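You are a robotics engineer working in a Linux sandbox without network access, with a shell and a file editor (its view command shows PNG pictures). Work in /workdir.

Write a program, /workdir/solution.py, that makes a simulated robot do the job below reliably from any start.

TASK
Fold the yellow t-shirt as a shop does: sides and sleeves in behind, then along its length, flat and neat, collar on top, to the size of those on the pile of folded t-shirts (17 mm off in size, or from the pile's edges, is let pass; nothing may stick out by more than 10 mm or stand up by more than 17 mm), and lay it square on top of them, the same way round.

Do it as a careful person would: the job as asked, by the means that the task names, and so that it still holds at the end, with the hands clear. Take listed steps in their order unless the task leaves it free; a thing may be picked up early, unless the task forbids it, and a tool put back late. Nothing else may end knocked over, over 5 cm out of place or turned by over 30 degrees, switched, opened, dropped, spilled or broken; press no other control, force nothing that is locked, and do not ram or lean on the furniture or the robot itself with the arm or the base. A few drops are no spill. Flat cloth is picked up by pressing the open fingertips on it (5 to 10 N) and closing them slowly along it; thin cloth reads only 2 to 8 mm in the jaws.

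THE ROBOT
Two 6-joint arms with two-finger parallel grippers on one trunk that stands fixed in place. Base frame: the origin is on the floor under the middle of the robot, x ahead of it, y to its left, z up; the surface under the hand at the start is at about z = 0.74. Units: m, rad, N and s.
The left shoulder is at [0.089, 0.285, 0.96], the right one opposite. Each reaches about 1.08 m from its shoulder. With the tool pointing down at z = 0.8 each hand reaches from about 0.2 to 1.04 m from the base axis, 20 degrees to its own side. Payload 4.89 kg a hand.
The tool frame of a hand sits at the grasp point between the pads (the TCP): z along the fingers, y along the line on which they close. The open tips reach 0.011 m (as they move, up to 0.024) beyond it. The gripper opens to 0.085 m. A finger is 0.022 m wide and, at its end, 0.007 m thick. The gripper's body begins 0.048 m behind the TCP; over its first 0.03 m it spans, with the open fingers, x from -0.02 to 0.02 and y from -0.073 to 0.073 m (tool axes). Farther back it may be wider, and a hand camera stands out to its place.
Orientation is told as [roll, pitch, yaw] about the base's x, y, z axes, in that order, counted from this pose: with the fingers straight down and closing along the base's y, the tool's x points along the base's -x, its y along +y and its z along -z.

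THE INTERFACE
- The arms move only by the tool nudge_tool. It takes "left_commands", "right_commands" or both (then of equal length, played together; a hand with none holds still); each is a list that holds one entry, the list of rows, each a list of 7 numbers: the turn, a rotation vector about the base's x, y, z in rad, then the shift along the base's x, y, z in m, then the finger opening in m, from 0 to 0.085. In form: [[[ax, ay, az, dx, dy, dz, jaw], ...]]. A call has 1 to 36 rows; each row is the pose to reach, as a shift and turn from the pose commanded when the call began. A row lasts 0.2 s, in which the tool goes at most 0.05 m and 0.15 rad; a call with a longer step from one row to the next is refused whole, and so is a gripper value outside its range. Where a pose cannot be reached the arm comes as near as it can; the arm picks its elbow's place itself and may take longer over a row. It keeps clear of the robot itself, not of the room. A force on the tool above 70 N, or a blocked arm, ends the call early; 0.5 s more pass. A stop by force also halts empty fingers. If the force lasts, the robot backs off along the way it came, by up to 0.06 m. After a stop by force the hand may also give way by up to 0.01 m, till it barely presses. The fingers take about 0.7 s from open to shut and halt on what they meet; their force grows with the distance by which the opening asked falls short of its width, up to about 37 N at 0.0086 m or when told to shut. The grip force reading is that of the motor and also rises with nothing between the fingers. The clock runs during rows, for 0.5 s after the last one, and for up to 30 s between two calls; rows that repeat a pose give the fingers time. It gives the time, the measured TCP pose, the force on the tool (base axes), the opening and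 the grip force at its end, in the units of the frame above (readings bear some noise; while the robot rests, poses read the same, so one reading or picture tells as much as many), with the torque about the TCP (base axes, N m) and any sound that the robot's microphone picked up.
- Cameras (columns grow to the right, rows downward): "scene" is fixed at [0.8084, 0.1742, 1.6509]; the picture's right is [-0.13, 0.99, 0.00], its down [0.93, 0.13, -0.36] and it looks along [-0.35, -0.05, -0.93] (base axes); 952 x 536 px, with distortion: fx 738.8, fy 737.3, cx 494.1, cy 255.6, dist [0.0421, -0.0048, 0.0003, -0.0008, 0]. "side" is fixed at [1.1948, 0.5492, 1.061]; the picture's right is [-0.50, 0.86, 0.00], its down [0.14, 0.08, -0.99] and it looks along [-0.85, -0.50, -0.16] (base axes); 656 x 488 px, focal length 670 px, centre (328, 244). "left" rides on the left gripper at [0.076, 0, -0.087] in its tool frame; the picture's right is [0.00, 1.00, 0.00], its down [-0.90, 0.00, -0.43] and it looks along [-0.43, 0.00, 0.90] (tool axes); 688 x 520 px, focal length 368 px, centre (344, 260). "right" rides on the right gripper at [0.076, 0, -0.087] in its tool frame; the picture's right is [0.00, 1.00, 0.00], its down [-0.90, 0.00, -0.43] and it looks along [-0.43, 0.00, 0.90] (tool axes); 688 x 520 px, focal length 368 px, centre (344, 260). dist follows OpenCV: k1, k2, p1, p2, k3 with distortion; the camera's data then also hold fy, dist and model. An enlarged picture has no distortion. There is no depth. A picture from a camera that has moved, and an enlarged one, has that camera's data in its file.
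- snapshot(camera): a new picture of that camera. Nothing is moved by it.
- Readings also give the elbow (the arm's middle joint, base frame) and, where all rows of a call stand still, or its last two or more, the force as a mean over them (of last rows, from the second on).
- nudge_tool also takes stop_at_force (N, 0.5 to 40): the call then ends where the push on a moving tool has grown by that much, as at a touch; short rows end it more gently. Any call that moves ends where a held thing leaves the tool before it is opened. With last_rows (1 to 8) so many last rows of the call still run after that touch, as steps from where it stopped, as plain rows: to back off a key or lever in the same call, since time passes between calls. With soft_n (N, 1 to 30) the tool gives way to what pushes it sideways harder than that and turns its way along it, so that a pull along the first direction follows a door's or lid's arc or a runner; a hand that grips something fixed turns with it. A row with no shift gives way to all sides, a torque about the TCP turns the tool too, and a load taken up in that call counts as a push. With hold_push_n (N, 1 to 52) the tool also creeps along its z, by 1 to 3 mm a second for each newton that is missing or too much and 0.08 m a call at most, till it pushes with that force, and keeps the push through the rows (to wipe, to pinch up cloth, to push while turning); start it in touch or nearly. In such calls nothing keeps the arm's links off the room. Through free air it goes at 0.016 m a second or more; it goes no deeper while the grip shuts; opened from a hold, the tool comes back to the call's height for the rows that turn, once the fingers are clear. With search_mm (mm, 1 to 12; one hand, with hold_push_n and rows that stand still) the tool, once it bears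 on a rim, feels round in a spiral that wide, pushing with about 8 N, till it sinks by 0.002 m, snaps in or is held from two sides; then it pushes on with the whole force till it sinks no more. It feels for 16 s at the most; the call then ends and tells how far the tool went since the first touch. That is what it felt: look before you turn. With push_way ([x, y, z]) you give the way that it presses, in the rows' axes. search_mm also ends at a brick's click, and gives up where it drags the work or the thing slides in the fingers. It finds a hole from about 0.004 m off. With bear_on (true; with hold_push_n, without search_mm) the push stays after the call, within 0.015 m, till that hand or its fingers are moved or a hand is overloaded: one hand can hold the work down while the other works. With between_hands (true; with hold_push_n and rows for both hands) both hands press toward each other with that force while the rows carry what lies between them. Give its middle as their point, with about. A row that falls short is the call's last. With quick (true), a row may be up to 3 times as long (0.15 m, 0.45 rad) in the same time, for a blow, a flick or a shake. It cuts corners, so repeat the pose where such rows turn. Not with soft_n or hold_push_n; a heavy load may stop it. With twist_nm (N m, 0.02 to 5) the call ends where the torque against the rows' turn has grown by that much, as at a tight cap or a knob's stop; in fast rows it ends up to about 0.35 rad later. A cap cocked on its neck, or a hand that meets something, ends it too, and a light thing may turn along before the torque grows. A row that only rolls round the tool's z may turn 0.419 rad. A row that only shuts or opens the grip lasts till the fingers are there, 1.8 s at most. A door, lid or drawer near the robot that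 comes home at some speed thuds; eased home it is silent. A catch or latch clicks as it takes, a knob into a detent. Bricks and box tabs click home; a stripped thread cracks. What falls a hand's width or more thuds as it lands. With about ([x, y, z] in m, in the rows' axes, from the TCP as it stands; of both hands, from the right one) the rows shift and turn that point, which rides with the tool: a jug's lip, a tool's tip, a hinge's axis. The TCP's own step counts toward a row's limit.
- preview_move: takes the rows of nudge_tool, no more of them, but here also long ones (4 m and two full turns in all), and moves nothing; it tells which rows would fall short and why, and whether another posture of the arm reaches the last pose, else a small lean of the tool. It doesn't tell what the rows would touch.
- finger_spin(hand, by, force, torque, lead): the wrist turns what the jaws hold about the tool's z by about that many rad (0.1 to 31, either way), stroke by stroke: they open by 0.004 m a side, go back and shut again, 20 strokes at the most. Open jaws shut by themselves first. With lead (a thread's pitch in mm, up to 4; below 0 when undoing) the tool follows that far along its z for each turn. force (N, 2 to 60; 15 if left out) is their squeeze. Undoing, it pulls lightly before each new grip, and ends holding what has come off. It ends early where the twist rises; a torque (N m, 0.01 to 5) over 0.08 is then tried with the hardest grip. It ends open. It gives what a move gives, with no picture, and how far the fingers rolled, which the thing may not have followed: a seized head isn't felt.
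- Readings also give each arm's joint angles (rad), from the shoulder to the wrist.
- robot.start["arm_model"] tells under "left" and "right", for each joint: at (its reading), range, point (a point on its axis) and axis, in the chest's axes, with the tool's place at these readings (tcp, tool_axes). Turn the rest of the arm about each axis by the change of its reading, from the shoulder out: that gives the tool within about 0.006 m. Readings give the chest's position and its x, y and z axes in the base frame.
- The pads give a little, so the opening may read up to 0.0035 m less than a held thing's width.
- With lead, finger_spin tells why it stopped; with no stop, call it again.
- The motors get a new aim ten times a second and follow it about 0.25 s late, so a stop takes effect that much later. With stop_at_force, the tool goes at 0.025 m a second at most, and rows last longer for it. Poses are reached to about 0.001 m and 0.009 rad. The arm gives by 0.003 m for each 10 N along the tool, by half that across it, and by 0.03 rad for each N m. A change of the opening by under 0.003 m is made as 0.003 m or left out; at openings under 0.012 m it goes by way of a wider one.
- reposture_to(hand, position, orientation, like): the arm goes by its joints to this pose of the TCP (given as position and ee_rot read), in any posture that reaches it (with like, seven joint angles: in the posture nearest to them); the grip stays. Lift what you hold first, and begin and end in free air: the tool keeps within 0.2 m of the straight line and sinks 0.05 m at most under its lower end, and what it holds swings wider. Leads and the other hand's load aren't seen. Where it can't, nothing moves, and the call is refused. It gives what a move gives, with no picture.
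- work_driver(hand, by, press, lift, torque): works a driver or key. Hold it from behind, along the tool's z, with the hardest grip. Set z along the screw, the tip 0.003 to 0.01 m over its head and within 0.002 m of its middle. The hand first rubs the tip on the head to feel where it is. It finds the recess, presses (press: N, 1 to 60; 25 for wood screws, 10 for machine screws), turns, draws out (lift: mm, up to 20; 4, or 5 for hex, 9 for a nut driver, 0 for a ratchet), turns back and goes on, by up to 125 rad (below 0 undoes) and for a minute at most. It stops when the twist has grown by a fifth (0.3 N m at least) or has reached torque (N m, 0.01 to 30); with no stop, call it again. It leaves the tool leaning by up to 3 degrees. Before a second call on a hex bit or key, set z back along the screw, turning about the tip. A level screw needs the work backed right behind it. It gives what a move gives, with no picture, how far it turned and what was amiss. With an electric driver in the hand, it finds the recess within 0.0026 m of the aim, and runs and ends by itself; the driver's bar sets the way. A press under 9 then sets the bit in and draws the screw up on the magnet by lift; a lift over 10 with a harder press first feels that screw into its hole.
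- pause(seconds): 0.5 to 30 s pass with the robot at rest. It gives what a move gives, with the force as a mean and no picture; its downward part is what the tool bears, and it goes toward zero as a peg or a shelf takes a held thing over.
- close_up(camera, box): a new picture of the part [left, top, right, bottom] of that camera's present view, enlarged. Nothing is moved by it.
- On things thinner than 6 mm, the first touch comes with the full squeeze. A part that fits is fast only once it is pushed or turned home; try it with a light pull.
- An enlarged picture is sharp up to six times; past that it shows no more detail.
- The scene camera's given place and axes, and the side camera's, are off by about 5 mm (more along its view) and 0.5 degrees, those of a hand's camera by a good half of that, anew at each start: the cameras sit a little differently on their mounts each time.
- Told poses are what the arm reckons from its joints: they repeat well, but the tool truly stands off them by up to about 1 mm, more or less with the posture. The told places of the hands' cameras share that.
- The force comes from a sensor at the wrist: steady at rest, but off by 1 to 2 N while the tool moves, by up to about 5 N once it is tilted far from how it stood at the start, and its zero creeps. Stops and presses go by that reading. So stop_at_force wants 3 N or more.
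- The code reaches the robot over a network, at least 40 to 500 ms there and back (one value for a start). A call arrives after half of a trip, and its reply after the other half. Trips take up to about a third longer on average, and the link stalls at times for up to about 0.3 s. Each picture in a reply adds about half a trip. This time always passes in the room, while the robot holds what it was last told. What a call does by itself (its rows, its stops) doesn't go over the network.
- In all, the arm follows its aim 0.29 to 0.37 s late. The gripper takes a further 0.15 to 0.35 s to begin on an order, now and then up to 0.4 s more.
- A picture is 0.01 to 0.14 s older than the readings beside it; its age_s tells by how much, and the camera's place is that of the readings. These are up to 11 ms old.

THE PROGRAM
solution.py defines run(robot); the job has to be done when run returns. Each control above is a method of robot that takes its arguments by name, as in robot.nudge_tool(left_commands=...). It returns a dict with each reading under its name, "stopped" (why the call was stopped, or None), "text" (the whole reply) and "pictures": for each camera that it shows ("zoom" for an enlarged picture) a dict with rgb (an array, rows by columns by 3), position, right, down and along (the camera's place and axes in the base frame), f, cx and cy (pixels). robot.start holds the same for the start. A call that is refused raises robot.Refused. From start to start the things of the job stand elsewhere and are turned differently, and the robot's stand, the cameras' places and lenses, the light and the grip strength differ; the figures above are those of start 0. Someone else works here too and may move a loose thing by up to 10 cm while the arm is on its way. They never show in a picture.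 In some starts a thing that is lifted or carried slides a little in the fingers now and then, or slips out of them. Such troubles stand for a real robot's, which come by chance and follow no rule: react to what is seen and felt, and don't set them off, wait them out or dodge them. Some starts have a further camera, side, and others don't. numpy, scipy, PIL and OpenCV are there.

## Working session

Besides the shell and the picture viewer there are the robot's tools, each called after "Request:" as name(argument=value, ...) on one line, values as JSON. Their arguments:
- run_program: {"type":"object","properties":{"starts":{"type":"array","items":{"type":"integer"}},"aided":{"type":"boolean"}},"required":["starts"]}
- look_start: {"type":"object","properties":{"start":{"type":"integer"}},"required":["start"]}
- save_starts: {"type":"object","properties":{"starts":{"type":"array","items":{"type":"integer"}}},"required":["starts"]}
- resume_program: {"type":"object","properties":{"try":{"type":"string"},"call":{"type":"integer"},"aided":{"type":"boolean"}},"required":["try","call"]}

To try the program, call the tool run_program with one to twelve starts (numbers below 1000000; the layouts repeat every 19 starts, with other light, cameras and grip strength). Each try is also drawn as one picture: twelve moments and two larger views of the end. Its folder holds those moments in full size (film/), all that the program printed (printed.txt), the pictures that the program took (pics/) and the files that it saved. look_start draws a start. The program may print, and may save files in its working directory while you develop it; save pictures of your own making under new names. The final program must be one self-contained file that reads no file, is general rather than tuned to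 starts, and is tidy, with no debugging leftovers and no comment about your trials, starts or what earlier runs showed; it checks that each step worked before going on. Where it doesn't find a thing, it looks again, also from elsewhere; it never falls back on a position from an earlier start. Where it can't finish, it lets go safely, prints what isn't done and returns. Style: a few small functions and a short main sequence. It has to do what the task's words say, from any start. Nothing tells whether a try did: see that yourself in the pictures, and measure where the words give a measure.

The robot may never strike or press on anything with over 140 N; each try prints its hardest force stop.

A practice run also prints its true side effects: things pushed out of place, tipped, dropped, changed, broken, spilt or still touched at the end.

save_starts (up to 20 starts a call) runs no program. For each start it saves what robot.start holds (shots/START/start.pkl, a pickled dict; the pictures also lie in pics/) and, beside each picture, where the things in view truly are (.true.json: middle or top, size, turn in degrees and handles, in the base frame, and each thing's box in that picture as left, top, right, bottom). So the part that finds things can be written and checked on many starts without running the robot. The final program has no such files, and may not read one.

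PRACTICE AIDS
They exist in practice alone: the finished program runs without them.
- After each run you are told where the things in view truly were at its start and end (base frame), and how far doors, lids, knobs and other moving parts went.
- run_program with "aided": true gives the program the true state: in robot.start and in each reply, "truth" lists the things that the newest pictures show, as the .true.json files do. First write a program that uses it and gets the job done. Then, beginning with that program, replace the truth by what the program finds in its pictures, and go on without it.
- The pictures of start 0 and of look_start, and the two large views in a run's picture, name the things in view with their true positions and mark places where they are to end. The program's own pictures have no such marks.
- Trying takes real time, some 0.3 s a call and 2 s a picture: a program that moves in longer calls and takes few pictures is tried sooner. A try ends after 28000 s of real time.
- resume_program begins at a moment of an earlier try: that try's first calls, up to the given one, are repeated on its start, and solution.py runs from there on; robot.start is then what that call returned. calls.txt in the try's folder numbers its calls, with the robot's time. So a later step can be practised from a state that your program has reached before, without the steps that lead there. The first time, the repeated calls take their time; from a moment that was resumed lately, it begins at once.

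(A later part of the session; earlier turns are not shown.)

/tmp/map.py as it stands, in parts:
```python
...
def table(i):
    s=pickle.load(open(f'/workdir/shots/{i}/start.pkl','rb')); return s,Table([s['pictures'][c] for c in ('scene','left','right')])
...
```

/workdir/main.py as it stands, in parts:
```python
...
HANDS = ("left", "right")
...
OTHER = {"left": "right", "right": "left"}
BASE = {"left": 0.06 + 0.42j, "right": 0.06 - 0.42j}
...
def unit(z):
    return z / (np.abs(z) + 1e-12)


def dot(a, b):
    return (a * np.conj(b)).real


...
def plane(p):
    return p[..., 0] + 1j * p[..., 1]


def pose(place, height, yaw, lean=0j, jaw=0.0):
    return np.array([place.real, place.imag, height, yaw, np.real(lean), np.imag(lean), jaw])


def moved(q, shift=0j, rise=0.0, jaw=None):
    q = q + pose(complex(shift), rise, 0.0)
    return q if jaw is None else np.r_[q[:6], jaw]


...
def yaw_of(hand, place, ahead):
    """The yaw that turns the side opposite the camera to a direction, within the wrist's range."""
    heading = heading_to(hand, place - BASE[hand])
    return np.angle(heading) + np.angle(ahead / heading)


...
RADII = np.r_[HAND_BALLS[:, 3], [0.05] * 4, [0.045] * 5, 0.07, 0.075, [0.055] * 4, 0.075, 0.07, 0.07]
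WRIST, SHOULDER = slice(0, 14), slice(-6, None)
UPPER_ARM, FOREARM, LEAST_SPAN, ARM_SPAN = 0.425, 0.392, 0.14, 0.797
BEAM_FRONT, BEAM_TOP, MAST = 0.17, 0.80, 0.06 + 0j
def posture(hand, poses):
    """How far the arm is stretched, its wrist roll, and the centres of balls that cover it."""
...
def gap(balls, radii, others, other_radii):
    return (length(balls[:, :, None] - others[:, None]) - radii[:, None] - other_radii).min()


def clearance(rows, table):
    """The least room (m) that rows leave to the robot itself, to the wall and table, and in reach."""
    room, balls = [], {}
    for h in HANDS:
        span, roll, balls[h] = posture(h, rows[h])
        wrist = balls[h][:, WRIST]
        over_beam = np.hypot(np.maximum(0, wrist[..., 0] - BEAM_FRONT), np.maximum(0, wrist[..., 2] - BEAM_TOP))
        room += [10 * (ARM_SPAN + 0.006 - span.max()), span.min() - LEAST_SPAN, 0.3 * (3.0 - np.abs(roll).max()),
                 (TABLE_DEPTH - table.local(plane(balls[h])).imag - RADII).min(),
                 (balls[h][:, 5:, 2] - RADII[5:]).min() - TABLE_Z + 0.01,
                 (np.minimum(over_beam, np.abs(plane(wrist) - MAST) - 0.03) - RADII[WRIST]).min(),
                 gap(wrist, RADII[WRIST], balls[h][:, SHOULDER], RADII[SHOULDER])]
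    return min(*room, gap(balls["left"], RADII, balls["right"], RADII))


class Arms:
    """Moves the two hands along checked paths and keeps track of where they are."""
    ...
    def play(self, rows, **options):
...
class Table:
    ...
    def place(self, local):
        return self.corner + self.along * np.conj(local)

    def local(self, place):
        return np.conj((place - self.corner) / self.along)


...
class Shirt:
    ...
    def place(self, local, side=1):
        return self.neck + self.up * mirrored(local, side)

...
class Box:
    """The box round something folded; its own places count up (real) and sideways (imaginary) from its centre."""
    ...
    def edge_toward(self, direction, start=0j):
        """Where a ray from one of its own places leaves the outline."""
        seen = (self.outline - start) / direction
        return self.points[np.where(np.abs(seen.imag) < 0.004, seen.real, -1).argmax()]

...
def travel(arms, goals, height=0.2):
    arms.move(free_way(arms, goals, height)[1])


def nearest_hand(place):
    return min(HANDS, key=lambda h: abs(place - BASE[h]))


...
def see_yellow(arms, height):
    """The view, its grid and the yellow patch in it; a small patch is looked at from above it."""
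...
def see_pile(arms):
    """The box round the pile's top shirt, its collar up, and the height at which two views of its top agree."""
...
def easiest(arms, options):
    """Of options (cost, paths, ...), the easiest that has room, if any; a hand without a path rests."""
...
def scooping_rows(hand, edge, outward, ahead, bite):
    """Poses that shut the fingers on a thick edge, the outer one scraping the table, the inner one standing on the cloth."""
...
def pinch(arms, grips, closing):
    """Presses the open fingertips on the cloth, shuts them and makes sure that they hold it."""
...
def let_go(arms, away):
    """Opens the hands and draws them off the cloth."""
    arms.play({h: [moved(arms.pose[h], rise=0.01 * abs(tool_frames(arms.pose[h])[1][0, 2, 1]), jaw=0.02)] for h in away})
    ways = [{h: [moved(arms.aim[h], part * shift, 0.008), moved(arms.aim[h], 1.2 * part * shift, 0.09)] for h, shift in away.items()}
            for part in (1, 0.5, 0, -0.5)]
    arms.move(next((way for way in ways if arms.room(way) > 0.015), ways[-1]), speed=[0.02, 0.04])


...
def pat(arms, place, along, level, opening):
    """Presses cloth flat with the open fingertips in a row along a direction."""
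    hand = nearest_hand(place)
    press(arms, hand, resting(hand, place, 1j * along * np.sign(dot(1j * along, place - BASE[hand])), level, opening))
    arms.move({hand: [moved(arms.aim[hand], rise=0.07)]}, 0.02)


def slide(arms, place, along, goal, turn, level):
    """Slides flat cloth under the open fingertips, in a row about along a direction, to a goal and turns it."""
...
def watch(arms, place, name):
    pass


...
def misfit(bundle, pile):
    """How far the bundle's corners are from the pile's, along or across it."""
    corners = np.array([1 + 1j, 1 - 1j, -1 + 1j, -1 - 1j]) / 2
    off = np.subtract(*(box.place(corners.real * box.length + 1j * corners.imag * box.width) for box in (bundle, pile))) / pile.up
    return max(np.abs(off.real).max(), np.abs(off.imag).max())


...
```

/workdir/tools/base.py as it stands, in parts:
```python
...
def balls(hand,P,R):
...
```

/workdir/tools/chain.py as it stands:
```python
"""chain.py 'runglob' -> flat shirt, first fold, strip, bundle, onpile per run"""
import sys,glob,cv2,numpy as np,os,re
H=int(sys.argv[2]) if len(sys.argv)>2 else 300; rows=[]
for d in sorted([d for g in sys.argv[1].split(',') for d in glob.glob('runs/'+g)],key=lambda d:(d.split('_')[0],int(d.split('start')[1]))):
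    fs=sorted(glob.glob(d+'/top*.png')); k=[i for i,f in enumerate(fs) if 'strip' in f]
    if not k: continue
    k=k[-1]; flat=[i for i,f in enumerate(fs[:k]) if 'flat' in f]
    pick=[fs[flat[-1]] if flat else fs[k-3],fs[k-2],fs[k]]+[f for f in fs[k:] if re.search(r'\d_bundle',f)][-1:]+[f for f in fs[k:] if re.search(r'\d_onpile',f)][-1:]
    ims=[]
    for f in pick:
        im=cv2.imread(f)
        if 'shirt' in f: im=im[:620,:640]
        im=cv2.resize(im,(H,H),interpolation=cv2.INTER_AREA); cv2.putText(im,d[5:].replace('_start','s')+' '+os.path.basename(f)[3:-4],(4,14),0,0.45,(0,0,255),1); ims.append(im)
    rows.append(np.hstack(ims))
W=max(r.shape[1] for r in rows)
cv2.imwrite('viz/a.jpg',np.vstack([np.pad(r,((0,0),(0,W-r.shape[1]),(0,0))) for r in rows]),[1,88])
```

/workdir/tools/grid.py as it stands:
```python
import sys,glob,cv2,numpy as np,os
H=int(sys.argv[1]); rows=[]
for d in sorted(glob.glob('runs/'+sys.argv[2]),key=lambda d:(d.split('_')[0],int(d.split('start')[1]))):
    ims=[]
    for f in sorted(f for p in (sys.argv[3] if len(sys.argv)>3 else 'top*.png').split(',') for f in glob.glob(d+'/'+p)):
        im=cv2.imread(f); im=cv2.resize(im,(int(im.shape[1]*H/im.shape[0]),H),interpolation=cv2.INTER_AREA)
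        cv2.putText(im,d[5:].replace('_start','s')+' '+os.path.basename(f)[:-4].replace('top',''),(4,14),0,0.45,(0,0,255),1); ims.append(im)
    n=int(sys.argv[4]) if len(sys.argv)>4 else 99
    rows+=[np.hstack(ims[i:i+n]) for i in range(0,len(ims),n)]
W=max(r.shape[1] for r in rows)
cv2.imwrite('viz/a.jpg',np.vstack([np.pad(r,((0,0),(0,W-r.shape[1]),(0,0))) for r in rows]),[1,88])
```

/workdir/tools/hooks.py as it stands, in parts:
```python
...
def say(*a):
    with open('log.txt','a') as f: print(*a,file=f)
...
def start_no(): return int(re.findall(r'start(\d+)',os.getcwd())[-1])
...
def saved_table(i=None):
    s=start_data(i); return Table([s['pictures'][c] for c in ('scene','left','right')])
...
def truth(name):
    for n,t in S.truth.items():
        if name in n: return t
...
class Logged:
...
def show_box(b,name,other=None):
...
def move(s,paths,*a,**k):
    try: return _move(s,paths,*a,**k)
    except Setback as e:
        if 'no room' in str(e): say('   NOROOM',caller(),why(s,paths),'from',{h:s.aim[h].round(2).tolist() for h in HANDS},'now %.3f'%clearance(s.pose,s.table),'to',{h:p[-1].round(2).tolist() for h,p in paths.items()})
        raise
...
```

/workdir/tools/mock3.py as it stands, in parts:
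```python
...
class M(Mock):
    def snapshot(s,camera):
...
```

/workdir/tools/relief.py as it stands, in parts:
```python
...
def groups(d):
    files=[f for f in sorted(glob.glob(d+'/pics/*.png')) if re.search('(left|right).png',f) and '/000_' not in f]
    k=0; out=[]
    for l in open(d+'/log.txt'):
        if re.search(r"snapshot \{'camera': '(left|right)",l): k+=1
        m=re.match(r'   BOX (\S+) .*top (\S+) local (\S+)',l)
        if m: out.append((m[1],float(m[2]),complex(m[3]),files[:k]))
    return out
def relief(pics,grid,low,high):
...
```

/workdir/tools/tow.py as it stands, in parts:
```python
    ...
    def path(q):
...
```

```bash
cd /workdir; cat > /tmp/cal.py <<'E'
import sys; sys.path.insert(0,'/workdir/tools')
from hooks import *
import pickle,glob,re,collections
o=[x for f in glob.glob('/workdir/runs/028_start*/prev.pkl') for x in pickle.load(open(f,'rb'))]
def parts(h,rows,i):
    span,roll,B=posture(h,rows[h][i:i+1]); w=B[:,WRIST]
    beam=(np.hypot(np.maximum(0,w[...,0]-BEAM_FRONT),np.maximum(0,w[...,2]-BEAM_TOP))-RADII[WRIST]).min()
    mast=(np.abs(plane(w)-MAST)-.03-RADII[WRIST]).min()
    O=posture(OTHER[h],rows[OTHER[h]][i:i+1])[2]
    return dict(span=span[0]-LEAST_SPAN,far=10*(ARM_SPAN+.006-span[0]),roll=.3*(3-abs(roll[0])),beam=beam,mast=mast,own=gap(w,RADII[WRIST],B[:,SHOULDER],RADII[SHOULDER]),other=gap(B,RADII,O,RADII))
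res=collections.defaultdict(list); okmin=collections.defaultdict(list)
for rows,t in o:
    m=list(re.finditer(r'(left|right) hand would fall short: row (\d+)[^(]*\(row \d+: ([^;]*)',t))
    if m:
        m=min(m,key=lambda m:int(m[2])); p=parts(m[1],rows,int(m[2])-1); k=min(p,key=p.get)
        res[(m[3],k)].append(round(1000*p[k]))
        if p[k]>.012: print(m[1],m[3],{a:round(1000*b) for a,b in p.items()},rows[m[1]][int(m[2])-1].round(2))
    elif 'every' in t:
        for h in HANDS:
            p=parts(h,rows,len(rows[h])-1); k=min(p,key=p.get)
            if p[k]<.0: okmin[k].append(round(1000*p[k]))
    else: print(t[:200])
for k,v in res.items(): print(k,sorted(v))
for k,v in okmin.items(): print('ok',k,sorted(v))
E
python3 /tmp/cal.py
```

```text
right the arm would meet the robot's body {'span': 263, 'far': 3997, 'roll': 532, 'beam': 318, 'mast': 229, 'own': 118, 'other': 278} [ 0.24 -0.39  0.37  0.58  0.08 -0.07  0.02]
right the arm would meet the robot's body {'span': 180, 'far': 4825, 'roll': 882, 'beam': 352, 'mast': 292, 'own': 146, 'other': 208} [ 0.39 -0.48  0.37 -0.71  0.55 -0.22  0.02]
right the arm would meet the robot's body {'span': 168, 'far': 4951, 'roll': 689, 'beam': 348, 'mast': 303, 'own': 146, 'other': 29} [ 0.38 -0.54  0.39 -0.31  0.65 -0.37  0.02]
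left the arm would meet the other arm {'span': 574, 'far': 887, 'roll': 670, 'beam': 322, 'mast': 145, 'own': 379, 'other': 12} [ 0.32 -0.23  0.35 -0.29  0.13  0.1   0.02]
left the arm would meet the other arm {'span': 424, 'far': 2391, 'roll': 712, 'beam': 49, 'mast': 82, 'own': 295, 'other': 14} [ 0.26 -0.08  0.07 -0.59  0.18  0.57  0.02]
right the arm would meet the robot's body {'span': 38, 'far': 6251, 'roll': 684, 'beam': 169, 'mast': 288, 'own': 12, 'other': 231} [ 0.35 -0.41  0.16 -0.09  0.38  0.1   0.02]
left the arm would meet the other arm {'span': 495, 'far': 1677, 'roll': 683, 'beam': 356, 'mast': 113, 'own': 335, 'other': 12} [ 0.38 -0.3   0.37 -0.27  0.41 -0.42  0.02]
left the arm would meet the other arm {'span': 657, 'far': 63, 'roll': 435, 'beam': 105, 'mast': 314, 'own': 425, 'other': 12} [ 0.39 -0.43  0.04  0.42  0.33  0.08  0.02]
left the arm would meet the robot's body {'span': 45, 'far': 6177, 'roll': 290, 'beam': 105, 'mast': 229, 'own': 12, 'other': 286} [ 0.25  0.35  0.14 -1.68  0.03  0.02  0.02]
left the arm would meet the robot's body {'span': 195, 'far': 4683, 'roll': 219, 'beam': 322, 'mast': 255, 'own': 132, 'other': 303} [ 0.35  0.37  0.34 -1.66  0.43 -0.09  0.02]
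right the arm would meet the robot's body {'span': 170, 'far': 4933, 'roll': 536, 'beam': 353, 'mast': 243, 'own': 151, 'other': 226} [ 0.33 -0.5   0.39  0.46  0.48 -0.53  0.02]
right the arm would meet the robot's body {'span': 267, 'far': 3962, 'roll': 811, 'beam': 356, 'mast': 237, 'own': 160, 'other': 262} [ 0.3  -0.38  0.39 -0.94  0.29  0.02  0.02]
right the arm would meet the robot's body {'span': 194, 'far': 4694, 'roll': 890, 'beam': 311, 'mast': 213, 'own': 111, 'other': 251} [ 0.29 -0.43  0.35 -0.67  0.35 -0.26  0.02]
right the arm would meet the robot's body {'span': 176, 'far': 4871, 'roll': 639, 'beam': 308, 'mast': 205, 'own': 113, 'other': 256} [ 0.29 -0.43  0.35  0.18  0.41 -0.31  0.02]
right the arm would meet the robot's body {'span': 16, 'far': 6466, 'roll': 643, 'beam': 152, 'mast': 270, 'own': 23, 'other': 237} [ 0.32 -0.44  0.14  0.11  0.26 -0.08  0.02]
right the arm would meet the robot's body {'span': 269, 'far': 3941, 'roll': 667, 'beam': 323, 'mast': 228, 'own': 129, 'other': 280} [ 0.22 -0.42  0.38 -1.43  0.01 -0.17  0.02]
right the arm would meet the robot's body {'span': 210, 'far': 4528, 'roll': 214, 'beam': 331, 'mast': 301, 'own': 170, 'other': 26} [ 0.27 -0.57  0.38  1.14  0.16 -0.45  0.02]
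left the arm would meet the other arm {'span': 634, 'far': 288, 'roll': 540, 'beam': 351, 'mast': 213, 'own': 412, 'other': 16} [ 0.41 -0.34  0.37  0.12  0.58  0.05  0.02]
left the arm would meet the robot's body {'span': 283, 'far': 3804, 'roll': 257, 'beam': 328, 'mast': 223, 'own': 112, 'other': 196} [ 0.23  0.38  0.38 -1.39  0.06  0.01  0.02]
left the arm would meet the robot's body {'span': 256, 'far': 4073, 'roll': 547, 'beam': 312, 'mast': 228, 'own': 98, 'other': 241} [ 0.26  0.36  0.36 -0.39  0.17 -0.08  0.02]
("the arm would meet the robot's body", 'own') [-25, -21, -20, -18, -17, -17, -16, -14, -13, -12, -11, -11, -10, -10, -9, -9, -9, -9, -8, -8, -8, -7, -7, -7, -7, -6, -6, -6, -6, -6, -6, -5, -5, -5, -4, -4, -3, -3, -3, -3, -3, -2, -2, -2, -2, -2, -2, -2, -2, -1, -1, -1, -1, -1, -1, 0, 0, 0, 0, 1, 1, 1, 1, 2, 2, 3, 3, 3, 4, 4, 4, 4, 5, 6, 6, 7, 7, 8, 12, 12, 98, 111, 112, 113, 118, 129, 132, 146, 151, 160]
("the arm would meet the robot's body", 'span') [-8, -8, -6, -4, -4, -3, -2, -2, -1, 0, 0, 0, 1, 1, 2, 2, 2, 2, 3, 3, 5, 5, 5, 6, 6, 7, 7, 7, 7, 8, 8, 8, 9, 9, 9, 10, 10, 12, 12, 16]
("the arm would meet the robot's body", 'mast') [-55, -44, -43, -37, -35, -30, -19, -13, -11, -7]
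("the arm would meet the robot's body", 'beam') [-25, -17, -15, -12, -12, -10, -8, -4]
('the arm would meet the other arm', 'other') [-43, -32, -29, -28, -25, -23, -23, -21, -21, -19, -18, -17, -17, -15, -15, -15, -14, -14, -14, -13, -12, -11, -11, -9, -8, -8, -6, -4, -3, -3, -3, -1, 0, 0, 1, 1, 1, 4, 5, 5, 6, 7, 11, 12, 12, 12, 14, 16]
('joint 3 at its end (1 is at the shoulder)', 'other') [-55]
("the arm would meet the robot's body", 'other') [-2, 26, 29]
('the arm would meet the other arm', 'mast') [-21, -9]
('joint 6 at its end (1 is at the shoulder)', 'roll') [-33, -21]
ok mast [-63, -57, -53, -45, -45, -44, -38, -34, -30, -29, -28, -21, -18, -9, -9, -7, -7, -6, -6, -5, -1]
ok beam [-22, -18, -18, -17, -15, -8, -7, -2, -1]
ok other [-85, -85, -55, -55, -46, -46, -5, -5]
```

```bash
cd /workdir; python3 - <<'E'
s=open('main.py').read()
s=s.replace('''                 gap(wrist, RADII[WRIST], balls[h][:, SHOULDER], RADII[SHOULDER])]''','''                 gap(wrist, RADII[WRIST], balls[h][:, SHOULDER], RADII[SHOULDER]), np.abs(plane(wrist[:, 8]) - BASE[h]).min() - 0.18]''')
open('main.py','w').write(s)
E
sed -i 's/return dict(span=/return dict(over=np.abs(plane(w[:,8])-BASE[h]).min()-.18,span=/' /tmp/cal.py; python3 /tmp/cal.py | grep -v "^(" | cut -c1-200
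cat > tools/marks.py <<'E'
"""marks.py 'runglob': true marks in the frame of each logged box"""
import sys,glob,re; sys.path.insert(0,'/workdir/tools')
from hooks import *
for d in sorted(glob.glob('runs/'+sys.argv[1])):
    t=saved_table(int(d.split('start')[1])); print(d)
    for l in open(d+'/log.txt'):
        if l.startswith('      K'): K=eval(l[8:l.index(' n ')]); N=eval(l[l.index(' n ')+3:l.index(' top')])
        m=re.match(r'   BOX (\S+) (\S+) x (\S+) .*top (\S+) local (\S+)',l)
        if m and m[1]!='strip':
            c=t.place(complex(m[5])); P=np.array(K+[N]); z=plane(P); up=unit(z[4]-c)
            up=1j*unit(z[0]-z[1]); up*=np.sign(dot(up,z[4]-c))
            print('  %-7s %s x %s'%(m[1],m[2],m[3]),*['%s(%.0f,%.0f,%.0f)'%(n,1000*w.real,1000*w.imag,1000*(h-.74)) for n,w,h in zip('hem hem cuff cuff neck'.split(),(z-c)/up,P[:,2])])
E
python3 tools/marks.py '027_start*'
```

```text
left the arm would meet the other arm {'over': 532, 'span': 574, 'far': 887, 'roll': 670, 'beam': 322, 'mast': 145, 'own': 379, 'other': 12} [ 0.32 -0.23  0.35 -0.29  0.13  0.1   0.02]
left the arm would meet the other arm {'over': 485, 'span': 424, 'far': 2391, 'roll': 712, 'beam': 49, 'mast': 82, 'own': 295, 'other': 14} [ 0.26 -0.08  0.07 -0.59  0.18  0.57  0.02]
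left the arm would meet the other arm {'over': 457, 'span': 495, 'far': 1677, 'roll': 683, 'beam': 356, 'mast': 113, 'own': 335, 'other': 12} [ 0.38 -0.3   0.37 -0.27  0.41 -0.42  0.02]
left the arm would meet the other arm {'over': 724, 'span': 657, 'far': 63, 'roll': 435, 'beam': 105, 'mast': 314, 'own': 425, 'other': 12} [ 0.39 -0.43  0.04  0.42  0.33  0.08  0.02]
left the arm would meet the robot's body {'over': 14, 'span': 45, 'far': 6177, 'roll': 290, 'beam': 105, 'mast': 229, 'own': 12, 'other': 286} [ 0.25  0.35  0.14 -1.68  0.03  0.02  0.02]
left the arm would meet the other arm {'over': 619, 'span': 634, 'far': 288, 'roll': 540, 'beam': 351, 'mast': 213, 'own': 412, 'other': 16} [ 0.41 -0.34  0.37  0.12  0.58  0.05  0.02]
ok mast [-63, -57, -53, -45, -45, -44, -38, -34, -30, -29, -28, -21, -18, -9, -9, -7, -7, -6, -6, -5, -1]
ok beam [-22, -18, -18, -17, -15, -8, -7, -2, -1]
ok other [-85, -85, -55, -55, -46, -46, -5, -5]
ok over [-35, -3, -1]
runs/027_start13
  bundle  0.220 x 0.197 hem(43,96,8) hem(43,-48,10) cuff(37,25,15) cuff(-54,35,30) neck(97,22,-5)
  patted  0.220 x 0.197 hem(44,97,9) hem(44,-47,10) cuff(37,24,13) cuff(-54,36,22) neck(98,22,-6)
  lined   0.224 x 0.200 hem(45,93,9) hem(45,-50,10) cuff(37,21,12) cuff(-53,31,22) neck(100,21,2)
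runs/027_start2
  bundle  0.216 x 0.184 hem(63,49,12) hem(63,-6,16) cuff(4,33,21) cuff(-56,6,21) neck(96,14,2)
  patted  0.215 x 0.182 hem(62,48,11) hem(62,-6,15) cuff(7,29,16) cuff(-56,7,16) neck(97,13,2)
  lined   0.214 x 0.184 hem(63,55,12) hem(63,-0,14) cuff(7,33,16) cuff(-54,8,14) neck(96,20,2)
  onpile  0.213 x 0.196 hem(65,63,57) hem(65,-14,55) cuff(13,21,56) cuff(-43,15,59) neck(92,27,43)
  onpile  0.214 x 0.195 hem(65,63,59) hem(65,-14,53) cuff(13,22,55) cuff(-43,17,57) neck(94,27,44)
runs/027_start21
  bundle  0.226 x 0.185 hem(23,38,22) hem(23,-51,7) cuff(19,-7,19) cuff(4,35,21) neck(86,-27,-9)
  patted  0.226 x 0.186 hem(24,42,20) hem(24,-50,7) cuff(17,-5,19) cuff(1,36,13) neck(88,-24,-12)
  lined   0.226 x 0.184 hem(31,59,20) hem(31,-34,7) cuff(19,14,12) cuff(7,54,13) neck(100,-13,2)
  onpile  0.224 x 0.194 hem(22,56,58) hem(22,-43,49) cuff(13,6,54) cuff(-2,53,53) neck(89,-0,43)
  onpile  0.223 x 0.194 hem(23,56,59) hem(23,-45,49) cuff(14,6,51) cuff(-1,54,54) neck(93,-1,45)
runs/027_start3
  bundle  0.222 x 0.196 hem(39,37,20) hem(39,-51,9) cuff(-4,-1,15) cuff(-6,61,17) neck(105,22,2)
  patted  0.224 x 0.196 hem(37,36,18) hem(37,-51,9) cuff(-3,-3,14) cuff(-5,61,14) neck(105,19,2)
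  lined   0.224 x 0.195 hem(44,40,18) hem(44,-47,8) cuff(2,1,13) cuff(-1,65,14) neck(112,19,9)
  onpile  0.217 x 0.210 hem(44,43,56) hem(44,-59,51) cuff(2,-12,55) cuff(-5,64,51) neck(86,28,43)
  onpile  0.220 x 0.210 hem(45,46,57) hem(45,-56,50) cuff(2,-9,52) cuff(-6,65,52) neck(85,30,43)
runs/027_start6
runs/027_start8
```

```bash
cd /workdir
cat > tools/exp.py <<'E'
from hooks import *
def top(arms,name=''):
    arms.robot.snapshot(camera='side'); t=truth('yellow'); say('   TOP',name,round(1000*(t['top_z']-.74)))
def marks(name,b):
    t=truth('yellow'); P=np.array(t['own_corners']+[t['neck']]); z=(plane(P)-b.centre)/b.up
    say('   MARKS',name,*['%s(%.0f,%.0f,%.0f)'%(n,1000*w.real,1000*w.imag,1000*(h-.74)) for n,w,h in zip('hem hem cuff cuff neck'.split(),z,P[:,2])])
def look(arms,up,h,name,other=None):
    b=Box(main.see_yellow(arms,h)[2],up); show_box(b,name,other); marks(name,b); return b
def result(arms,pile,name='onpile'):
    b=Box(main.see_yellow(arms,pile.height+.022)[2],pile.up); main.misfit(b,pile); marks(name,b); main.watch(arms,pile.centre,name); return b
def resume(robot):
    robot=Logged(robot); arms=Arms(robot,saved_table()); return arms
E
cat > solution.py <<'E'
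import sys; sys.path.insert(0,'/workdir/tools')
from exp import *
def run(robot):
    arms=resume(robot); table=arms.table
    pile=main.see_pile(arms)
    import pickle; pickle.dump(pile,open('/tmp/pile2.pkl','wb'))
    b=look(arms,pile.up,.018,'before')
    for sd in (1,-1):
        for x in (-.06,.0):
            main.pat(arms,b.place(x+1j*sd*.06),b.up,0.008,0.045); top(arms,(sd,x))
    b=look(arms,pile.up,.018,'patted'); main.watch(arms,b.centre,'patted')
    goal=table.place(.3+1j*(b.width/2-.035))
    main.slide(arms,b.centre,b.up,goal,np.angle(table.along/b.up),.01)
    b=look(arms,table.along,.018,'edge')
    over=-table.local(b.edge_toward(1j,-.015)).imag; say('   OVER',over)
    if abs(over-.035)>.008:
        main.slide(arms,b.centre,b.up,b.centre+(over-.035+.005*np.sign(over-.035))*table.back,np.angle(table.along/b.up),.01)
        b=look(arms,table.along,.018,'edge')
    e=table.local(b.edge_toward(1j,-.015)); say('   OVER',e)
    hand='left'; tip=table.place(e.real-.005j); inward=table.back
    q=min((pose(tip,.002,yaw_of(hand,tip,a*table.along),1.2*inward,.07) for a in (1,-1)),key=lambda q:abs(posture(hand,q)[1][0]))
    travel(arms,{hand:moved(q,-.06*inward,.1)})
    arms.move({hand:[moved(q,-.06*inward,.012),moved(q,-.02*inward,.004),q]},.025)
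    arms.play({hand:[moved(q,jaw=w) for w in (.05,.03,.015,0,0)]})
    main.watch(arms,tip,'gripped')
    q=arms.aim[hand]; side=1j*np.sign(dot(1j*pile.up,table.along)); way=pile.up*side
    turn=np.angle(way/-inward); H=b.width-.025
    up=[pose(tip+.02*inward,.07,q[3],.8*inward),pose(tip+.08*inward,H-.01,q[3],.3*inward),pose(tip+.14*inward,H+.02,q[3],0j)]
    begin=pile.place(-.015)-(b.width/2-.01)*way; end=pile.place(-.015)+(b.width/2-.03)*way
    up+=[pose((tip+.14*inward+begin)/2,H+.07,q[3]+turn/2),pose(begin,H+.06,q[3]+turn)]
    arms.move({hand:up},.03); main.watch(arms,begin,'hang')
    lay=[pose(begin+t*(end-begin),.04+h,q[3]+turn,-l*way) for t,h,l in ((.1,H-.01,0),(.4,.75*H,.1),(.75,.45*H,.3),(1,.02,.5))]
    arms.move({hand:lay},.03)
    let_go(arms,{hand:.02*way}); main.watch(arms,pile.centre,'landed')
    main.pat(arms,end+.005*way,pile.up,pile.height+.006,.05)
    result(arms,pile)
E
sed -n 126,129p runs/027_start2/calls.txt
```

```text
126 262.9 s snapshot
127 267.1 s nudge_tool
128 267.2 s snapshot
129 269.5 s nudge_tool
```

Request:
resume_program(try="runs/027_start2", call=128, aided=true)

```text
start 2: the program crashed; ended at 354 s after 45 calls; force stops 0; side effects: none; picture: runs/029_start2/film.png
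truly, at the start (base frame, m): yellow t-shirt middle [0.706, 0.119, 0.766], its own corners (two of the hem, then the upper outer ends) [[0.712, 0.101, 0.741], [0.737, 0.163, 0.741], [0.753, 0.202, 0.745], [0.687, 0.022, 0.741]], the middle of its top edge [0.798, 0.189, 0.741], 24% lying open
truly, at the end (base frame, m): yellow t-shirt middle [0.523, 0.154, 0.752], its own corners (two of the hem, then the upper outer ends) [[0.561, 0.238, 0.751], [0.588, 0.19, 0.751], [0.524, 0.19, 0.757], [0.483, 0.139, 0.754]], the middle of its top edge [0.605, 0.226, 0.742], 27% lying open
Traceback (most recent call last):
  File "solution.py", line 22, in run
    travel(arms,{hand:moved(q,-.06*inward,.1)})
    ~~~~~~^^^^^^^^^^^^^^^^^^^^^^^^^^^^^^^^^^^^^
  File "/workdir/main.py", line 516, in travel
    arms.move(free_way(arms, goals, height)[1])
    ~~~~~~~~~^^^^^^^^^^^^^^^^^^^^^^^^^^^^^^^^^^
  File "/workdir/tools/hooks.py", line 99, in move
    try: return _move(s,paths,*a,**k)
                ~~~~~^^^^^^^^^^^^^^^^
  File "/workdir/main.py", line 214, in move
    raise Setback("no room for a move")
main.Setback: no room for a move
```

```bash
cd /workdir; grep -v "^\[\|   K " runs/029_start2/log.txt | cut -c1-420; python3 tools/grid.py 330 '029*' 'top*.png' 5
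```

```text
begin Sat Dec 26 08:40:21 2026
   PILE (0.835+0.323j) local (0.637+0.156j) yaw -119.4 size 0.216 0.176 h 0.036
   BOX before 0.214 x 0.184 extent [-0.11  -0.093  0.099] top 0.785 local (0.345+0.24j)
   MARKS before hem(71,43,12) hem(62,-11,14) cuff(13,31,16) cuff(-51,18,14) neck(99,4,2)
   TOP (1, -0.06) 45
   TOP (1, 0.0) 41
   TOP (-1, -0.06) 41
   TOP (-1, 0.0) 41
   BOX patted 0.217 x 0.183 extent [-0.11  -0.094  0.099] top 0.781 local (0.345+0.239j)
   MARKS patted hem(72,42,11) hem(63,-11,14) cuff(14,31,18) cuff(-51,18,15) neck(99,5,2)
   SLIDE (0.34+0.24j) (0.3+0.06j) 1.33
   BOX edge 0.215 x 0.184 extent [-0.108 -0.094  0.1  ] top 0.779 local (0.307+0.056j)
   MARKS edge hem(74,39,11) hem(63,-15,11) cuff(14,27,17) cuff(-50,16,14) neck(99,1,2)
   OVER 0.03599128518015659
   OVER (0.3009999999999994-0.03599128518015659j)
   NOROOM travel ({'left': {'span': 0.617, 'roll': 0.4, 'wall': 0.511, 'table': 0.05}, 'right': {'span': 0.472, 'roll': 0.32, 'wall': 0.07, 'table': 0.05}}, 0.371, [0, 21, 21]) from {'left': [0.58, 0.13, 0.34, -0.51, -0.17, 0.09, 0.08], 'right': [0.41, -0.66, 0.32, -0.6, 0.0, 0.0, 0.08]} now 0.060 to {'left': [0.44, 0.24, 0.1, 0.79, 0.85, -0.85, 0.07], 'right': [0.41, -0.66, 0.32, -0.6, 0.0, 0.0, 0.08]}
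```

View /workdir/viz/a.jpg

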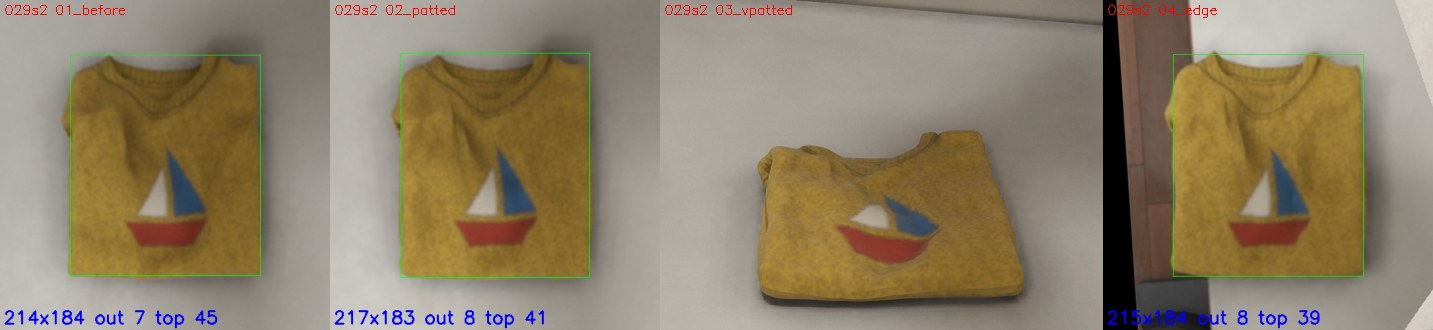

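```bash
cd /workdir; python3 - <<'E'
s=open('solution.py').read()
a=s.index("    pile=main.see_pile"); b=s.index("    goal=table")
s=s[:a]+"    import pickle; pile=pickle.load(open('/tmp/pile2.pkl','rb'))\n    b=look(arms,pile.up,.018,'before')\n"+s[b:]
s=s.replace("table.place(.3+1j","table.place(.39+1j").replace("1.2*inward","1.1*inward").replace("moved(q,-.06*inward,.1)","moved(q,-.04*inward,.1)").replace("moved(q,-.06*inward,.012)","moved(q,-.045*inward,.018)").replace("moved(q,-.02*inward,.004)","moved(q,-.02*inward,.008)")
open('solution.py','w').write(s)
E
```

```text
(no output)
```

Request:
resume_program(try="runs/027_start2", call=128, aided=true)

```text
start 2: the program crashed; ended at 312 s after 18 calls; force stops 0; side effects: none; picture: runs/030_start2/film.png
truly, at the start (base frame, m): yellow t-shirt middle [0.706, 0.119, 0.766], its own corners (two of the hem, then the upper outer ends) [[0.712, 0.101, 0.741], [0.737, 0.163, 0.741], [0.753, 0.202, 0.745], [0.687, 0.022, 0.741]], the middle of its top edge [0.798, 0.189, 0.741], 24% lying open
truly, at the end (base frame, m): yellow t-shirt middle [0.583, 0.212, 0.753], its own corners (two of the hem, then the upper outer ends) [[0.624, 0.295, 0.751], [0.65, 0.247, 0.751], [0.585, 0.248, 0.757], [0.543, 0.197, 0.754]], the middle of its top edge [0.669, 0.282, 0.742], 27% lying open; folded blue t-shirt middle [0.839, 0.322, 0.771], turned -120.0 degrees; folded green t-shirt middle [0.855, 0.324, 0.75], turned -123.0 degrees
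Traceback (most recent call last):
  File "solution.py", line 18, in run
    arms.move({hand:[moved(q,-.045*inward,.018),moved(q,-.02*inward,.008),q]},.025)
    ~~~~~~~~~^^^^^^^^^^^^^^^^^^^^^^^^^^^^^^^^^^^^^^^^^^^^^^^^^^^^^^^^^^^^^^^^^^^^^^
  File "/workdir/tools/hooks.py", line 99, in move
    try: return _move(s,paths,*a,**k)
                ~~~~~^^^^^^^^^^^^^^^^
  File "/workdir/main.py", line 215, in move
    touched = self.play({h: rows[h] for h in paths}, **options)
  File "/workdir/main.py", line 242, in play
    raise Setback(stopped or "a hand fell short of its aim")
main.Setback: a hand fell short of its aim
```

```bash
cd /workdir; grep -v "   K \|snapshot\|survey" runs/030_start2/log.txt | cut -c1-220; python3 tools/grid.py 400 '030*' 'top*.png' 4
```

```text
begin Sat Dec 26 08:45:03 2026
[5 t=279.8 w=14] travel<look_down_on<see_yellow | l [0.7119, 0.0475, 1.1036] F[-0.6, 0.2, -0.4] j0.0852 | r [0.4071, -0.6567, 1.086] F[0.6, 0.8, -0.4] j0.0852 
   BOX before 0.214 x 0.184 extent [-0.109 -0.093  0.099] top 0.785 local (0.345+0.239j)
   MARKS before hem(72,43,12) hem(62,-11,14) cuff(13,31,16) cuff(-51,18,14) neck(99,4,2)
   SLIDE (0.34+0.24j) (0.39+0.06j) 1.33
[7 t=285.1 w=19] travel<press<slide | l [0.6871, 0.0584, 0.8186] F[-0.4, 0.6, -0.1] j0.0792 | r [0.407, -0.6566, 1.085] F[0.0, 0.3, 0.2] j0.0852 
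[8 t=288.4 w=35] press<slide | l [0.6878, 0.058, 0.7637] F[-0.1, 0.6, 1.5] j0.0796 stopped in row 7 (left hand): the force on the tool changed by as much as was asked; the commanded pose now li
[9 t=291.2 w=59] slide | l [0.5899, 0.2182, 0.7622] F[0.8, -1.2, 3.6] j0.08 
[10 t=293.1 w=70] slide | l [0.5894, 0.2189, 0.8402] F[-0.2, 0.2, -0.8] j0.0792 
[15 t=304.5 w=84] travel<look_down_on<see_yellow | l [0.6422, 0.1917, 1.1003] F[-0.9, 0.8, -0.6] j0.0852 | r [0.4081, -0.6563, 1.0845] F[-0.5, 0.0, -0.4] j0.0852 
   BOX edge 0.215 x 0.184 extent [-0.11  -0.093  0.1  ] top 0.784 local (0.391+0.06j)
   MARKS edge hem(73,41,11) hem(63,-13,11) cuff(13,29,17) cuff(-52,16,14) neck(100,2,2)
   OVER 0.032955290832082866
   OVER (0.38399999999999945-0.032955290832082866j)
[17 t=309.9 w=90] travel | l [0.4984, 0.3017, 0.8534] F[0.0, -3.5, 0.9] j0.0705 | r [0.4068, -0.6567, 1.0847] F[-0.1, 0.2, -0.3] j0.0852 
[18 t=311.5 w=92]  | l [0.4962, 0.3037, 0.7837] F[0.1, -3.3, 1.5] j0.0705 
```

View /workdir/viz/a.jpg

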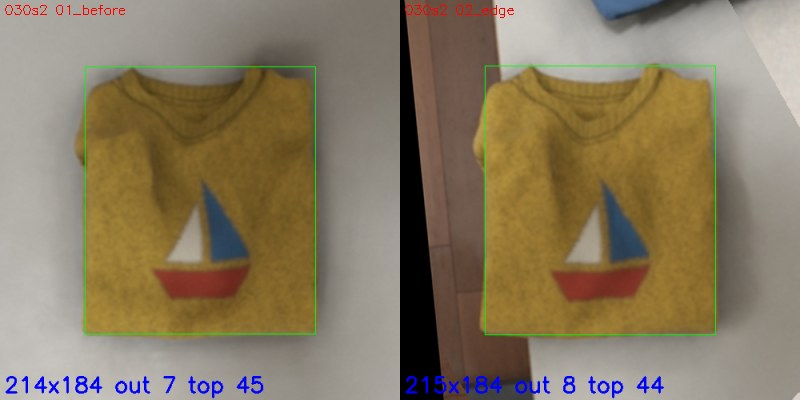

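```bash
cd /workdir; python3 - <<'E'
s=open('solution.py').read()
s=s.replace("1.1*inward,.07","0.8*inward,.07").replace("moved(q,-.045*inward,.018)","moved(q,-.03*inward,.03)").replace("moved(q,-.02*inward,.008)","moved(q,-.015*inward,.015)").replace(".8*inward),pose",".6*inward),pose").replace("tip=table.place(e.real-.005j)","tip=table.place(e.real-.004j)").replace("(pose(tip,.002,","(pose(tip,.0,").replace("table.place(.39+1j","table.place(.41+1j").replace("b.width/2-.035","b.width/2-.037")
open('solution.py','w').write(s)
E
```

```text
(no output)
```

Request:
resume_program(try="runs/027_start2", call=128, aided=true)

```text
start 2: the program ran to its end; ended at 346 s after 36 calls; force stops 0; side effects: none; picture: runs/031_start2/film.png
truly, at the start (base frame, m): yellow t-shirt middle [0.706, 0.119, 0.766], its own corners (two of the hem, then the upper outer ends) [[0.712, 0.101, 0.741], [0.737, 0.163, 0.741], [0.753, 0.202, 0.745], [0.687, 0.022, 0.741]], the middle of its top edge [0.798, 0.189, 0.741], 24% lying open
truly, at the end (base frame, m): yellow t-shirt middle [0.804, 0.324, 0.787], its own corners (two of the hem, then the upper outer ends) [[0.909, 0.321, 0.796], [0.758, 0.226, 0.742], [0.726, 0.254, 0.744], [0.802, 0.368, 0.802]], the middle of its top edge [0.891, 0.283, 0.787], 32% lying open; folded blue t-shirt middle [0.839, 0.322, 0.771], turned -120.0 degrees; folded green t-shirt middle [0.855, 0.324, 0.75], turned -123.0 degrees
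```

```bash
cd /workdir; grep -v "   K \|snapshot\|survey\|close_up" runs/031_start2/log.txt | cut -c1-160 | tail -n +8; python3 tools/grid.py 400 '031*' 'top*.png' 4
```

```text
[9 t=287.3 w=49] slide | l [0.6031, 0.2337, 0.762] F[0.5, -1.7, 4.3] j0.0788 
[10 t=289.1 w=56] slide | l [0.6021, 0.2342, 0.84] F[-0.4, 0.1, -0.5] j0.0813 
[15 t=300.3 w=67] travel<look_down_on<see_yellow | l [0.6608, 0.2081, 1.1011] F[-0.8, 0.4, -0.9] j0.084 | r [0.4079, -0.6561, 1.0858] F[-0.3, 0.0, 0.1] j0.0852 
   BOX edge 0.214 x 0.185 extent [-0.109 -0.093  0.101] top 0.785 local (0.411+0.065j)
   MARKS edge hem(74,41,10) hem(63,-12,11) cuff(13,29,17) cuff(-51,17,14) neck(99,4,2)
   OVER 0.02935839227264467
   OVER (0.41299999999999953-0.02935839227264467j)
[17 t=305.4 w=72] travel | l [0.5227, 0.3185, 0.8574] F[-0.2, -2.5, 0.6] j0.0699 | r [0.4073, -0.657, 1.0846] F[-0.1, 0.1, -0.3] j0.0852 
[18 t=307.1 w=75]  | l [0.5512, 0.29, 0.7574] F[-0.2, -2.5, 0.6] j0.0699 
[19 t=315.5 w=152]  | l [0.5497, 0.2912, 0.7619] F[-4.9, 1.2, 13.9] j0.0108 
[21 t=320.1 w=197]  | l [0.7819, 0.2589, 0.9847] F[-0.4, -0.2, -0.9] j0.0081 
[23 t=322.6 w=220]  | l [0.8589, 0.3947, 0.8228] F[-2.9, -2.3, 1.1] j0.0081 
[24 t=324.2 w=231] let_go | l [0.8588, 0.3946, 0.8261] F[-2.3, -1.5, -0.4] j0.02 
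[25 t=325.8 w=241] let_go | l [0.8708, 0.4159, 0.9169] F[-2.1, -1.6, -0.4] j0.02 
[27 t=329.9 w=245] travel<press<pat | l [0.8555, 0.389, 0.8632] F[-0.4, 0.3, -0.1] j0.0512 | r [0.4067, -0.657, 1.085] F[-0.2, 0.2, -1.0] j0.0852 
[28 t=333.0 w=265] press<pat | l [0.8557, 0.389, 0.8148] F[0.6, 0.2, 2.8] j0.0497 stopped in row 7 (left hand): the force on the tool changed by as much as was 
[29 t=334.6 w=273] pat | l [0.8553, 0.3889, 0.8834] F[-0.4, 0.4, -0.6] j0.0491 
[34 t=345.3 w=284] travel<look_down_on<see_yellow | l [0.8106, 0.2846, 1.1057] F[-0.7, 0.3, -0.3] j0.0832 | r [0.4074, -0.656, 1.0849] F[0.4, 0.2, -0.2] j0.0852
   BOX onpile 0.205 x 0.245 extent [-0.109 -0.131  0.133] top 0.819 local (0.607+0.147j)
   RESULT off (up,side) mm (-17.3-26.2j) turn 3.5 misfit 66
   MARKS onpile hem(86,55,56) hem(-8,-96,2) cuff(-49,-85,4) cuff(-31,51,62) neck(86,13,47)
```

View /workdir/viz/a.jpg

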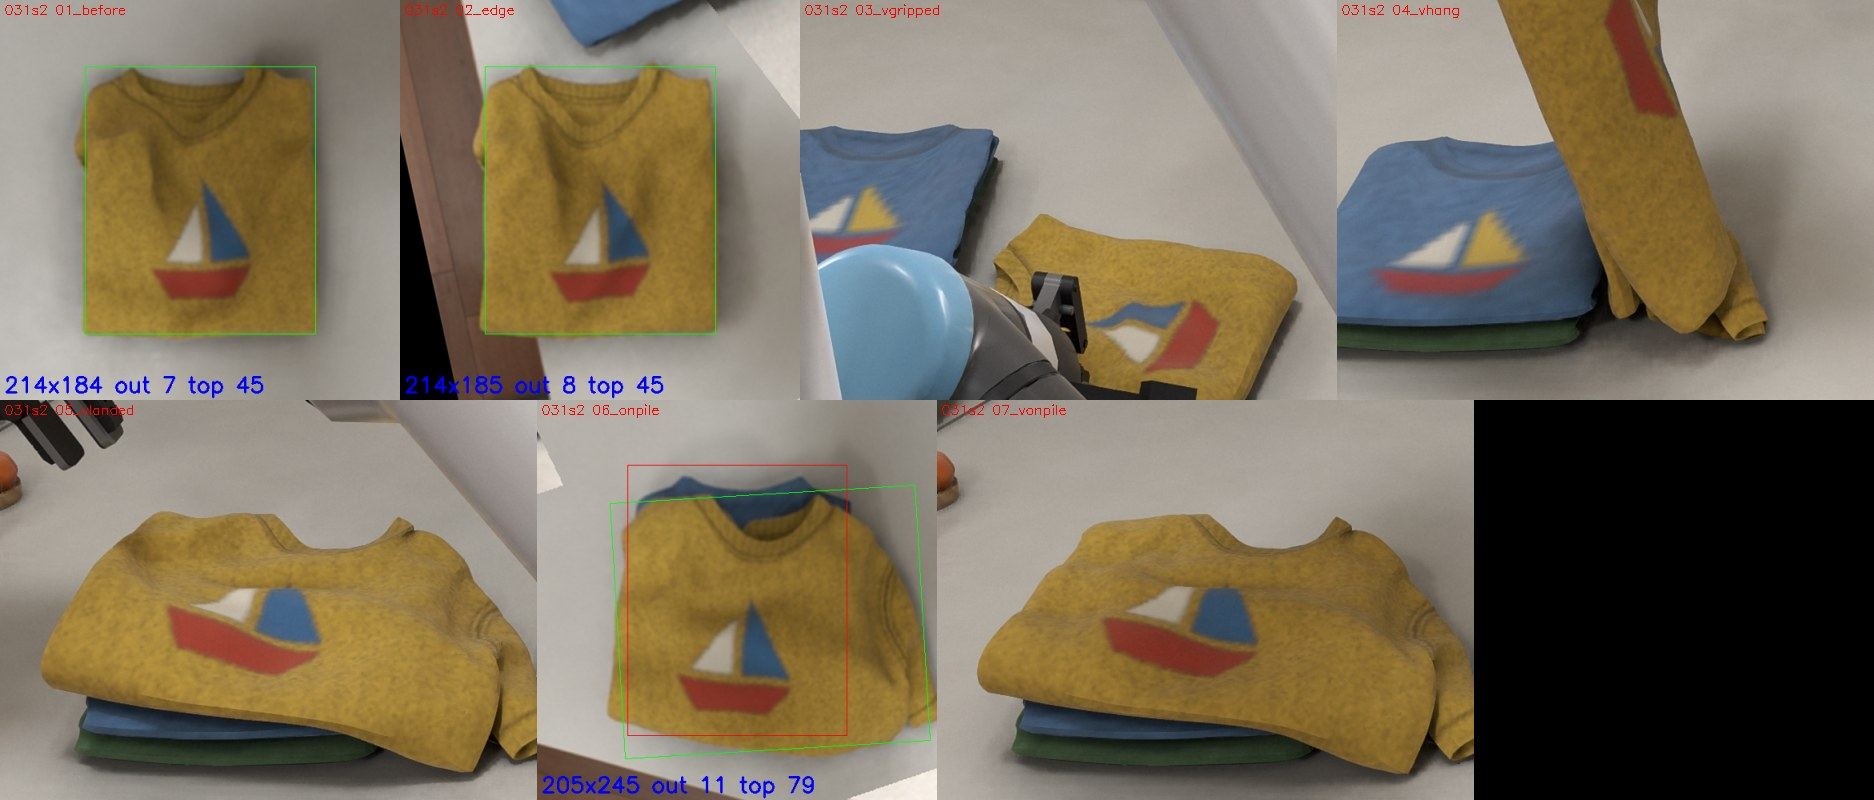

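```bash
cd /workdir
cat >> tools/exp.py <<'E'
def piles(name):
    say('   PILES',name,[(n.split()[1],t.get('centre'),t.get('turn_deg',t.get('turn'))) for n,t in S.truth.items() if 'folded' in n])
def tow(arms,bundle,pile,climb,bite=.04,scoop=.5,ahead_=.025,speed=.045,lean=lambda s:.1+s,pat=True,balance=-.015,peek=None):
    main.SCOOP=scoop
    hand = nearest_hand(pile.centre)
    side = 1j * np.sign(dot(1j * pile.up, arms.table.along))
    heading, way = bundle.up * side, pile.up * side
    end, options = pile.place(balance + (bundle.width / 2 - ahead_) * side), []
    for ahead in (1j * heading, -1j * heading):
        closing = main.scooping_rows(hand, bundle.edge_toward(side, balance), heading, ahead, bite)
        c = [pose(end - short * way, height, closing[0][3] + np.angle(way / heading), -lean(short) * way) for short, height in climb]
        options.append((0, {hand: closing + [moved(closing[-1], 0.02 * heading, 0.015)] + c}))
    path = main.easiest(arms, options)[1][hand]
    main.pinch(arms, {hand: path[0]}, {hand: path[1:len(closing)]})
    if peek:
        arms.move({hand: path[len(closing):-peek]}, speed); main.watch(arms,plane(arms.aim[hand]),'mid'); arms.move({hand: path[-peek:]}, speed)
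    else: arms.move({hand: path[len(closing):]}, speed)
    main.watch(arms,pile.centre,'down')
    let_go(arms, {hand: 0.02 * way}); main.watch(arms, pile.centre, "landed"); top(arms,'landed')
    if pat: main.pat(arms, end + 0.005 * way, pile.up, pile.height + 0.006, 0.05)
def cached(robot):
    import pickle
    arms=resume(robot); st=start_no(); pile=pickle.load(open(f'/tmp/pile{st}.pkl','rb')); f=f'/tmp/bundle{st}.pkl'
    if not os.path.exists(f): pickle.dump(look(arms,pile.up,.018,'before'),open(f,'wb'))
    return arms,pile,pickle.load(open(f,'rb'))
E
cat > solution.py <<'E'
import sys; sys.path.insert(0,'/workdir/tools')
from exp import *
def run(robot):
    arms,pile,b=cached(robot)
    tow(arms,b,pile,[(.21,.07),(.16,.105),(.12,.11),(.07,.108),(.03,.092),(0,.062)])
    result(arms,pile); piles('end')
E
cat > tools/last.sh <<'E'
cd /workdir; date; d=$(ls -d runs/0* | tail -1); echo $d; grep -v "   K \|snapshot\|survey\|close_up\|look_down\|^begin\|travel" $d/log.txt | cut -c1-${1:-150}; python3 tools/grid.py ${2:-330} "$(basename $d)" 'top*.png' 5
E
```

```text
(no output)
```

Request:
resume_program(try="runs/027_start2", call=128, aided=true)

```text
start 2: the program ran to its end; ended at 310 s after 25 calls; force stops 0; side effects: none; picture: runs/032_start2/film.png
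truly, at the start (base frame, m): yellow t-shirt middle [0.706, 0.119, 0.766], its own corners (two of the hem, then the upper outer ends) [[0.712, 0.101, 0.741], [0.737, 0.163, 0.741], [0.753, 0.202, 0.745], [0.687, 0.022, 0.741]], the middle of its top edge [0.798, 0.189, 0.741], 24% lying open
truly, at the end (base frame, m): yellow t-shirt middle [0.818, 0.326, 0.795], its own corners (two of the hem, then the upper outer ends) [[0.91, 0.318, 0.8], [0.867, 0.266, 0.792], [0.853, 0.327, 0.797], [0.8, 0.359, 0.796]], the middle of its top edge [0.915, 0.278, 0.787], 27% lying open; folded blue t-shirt middle [0.839, 0.322, 0.771], turned -120.0 degrees; folded green t-shirt middle [0.855, 0.324, 0.75], turned -123.0 degrees
```

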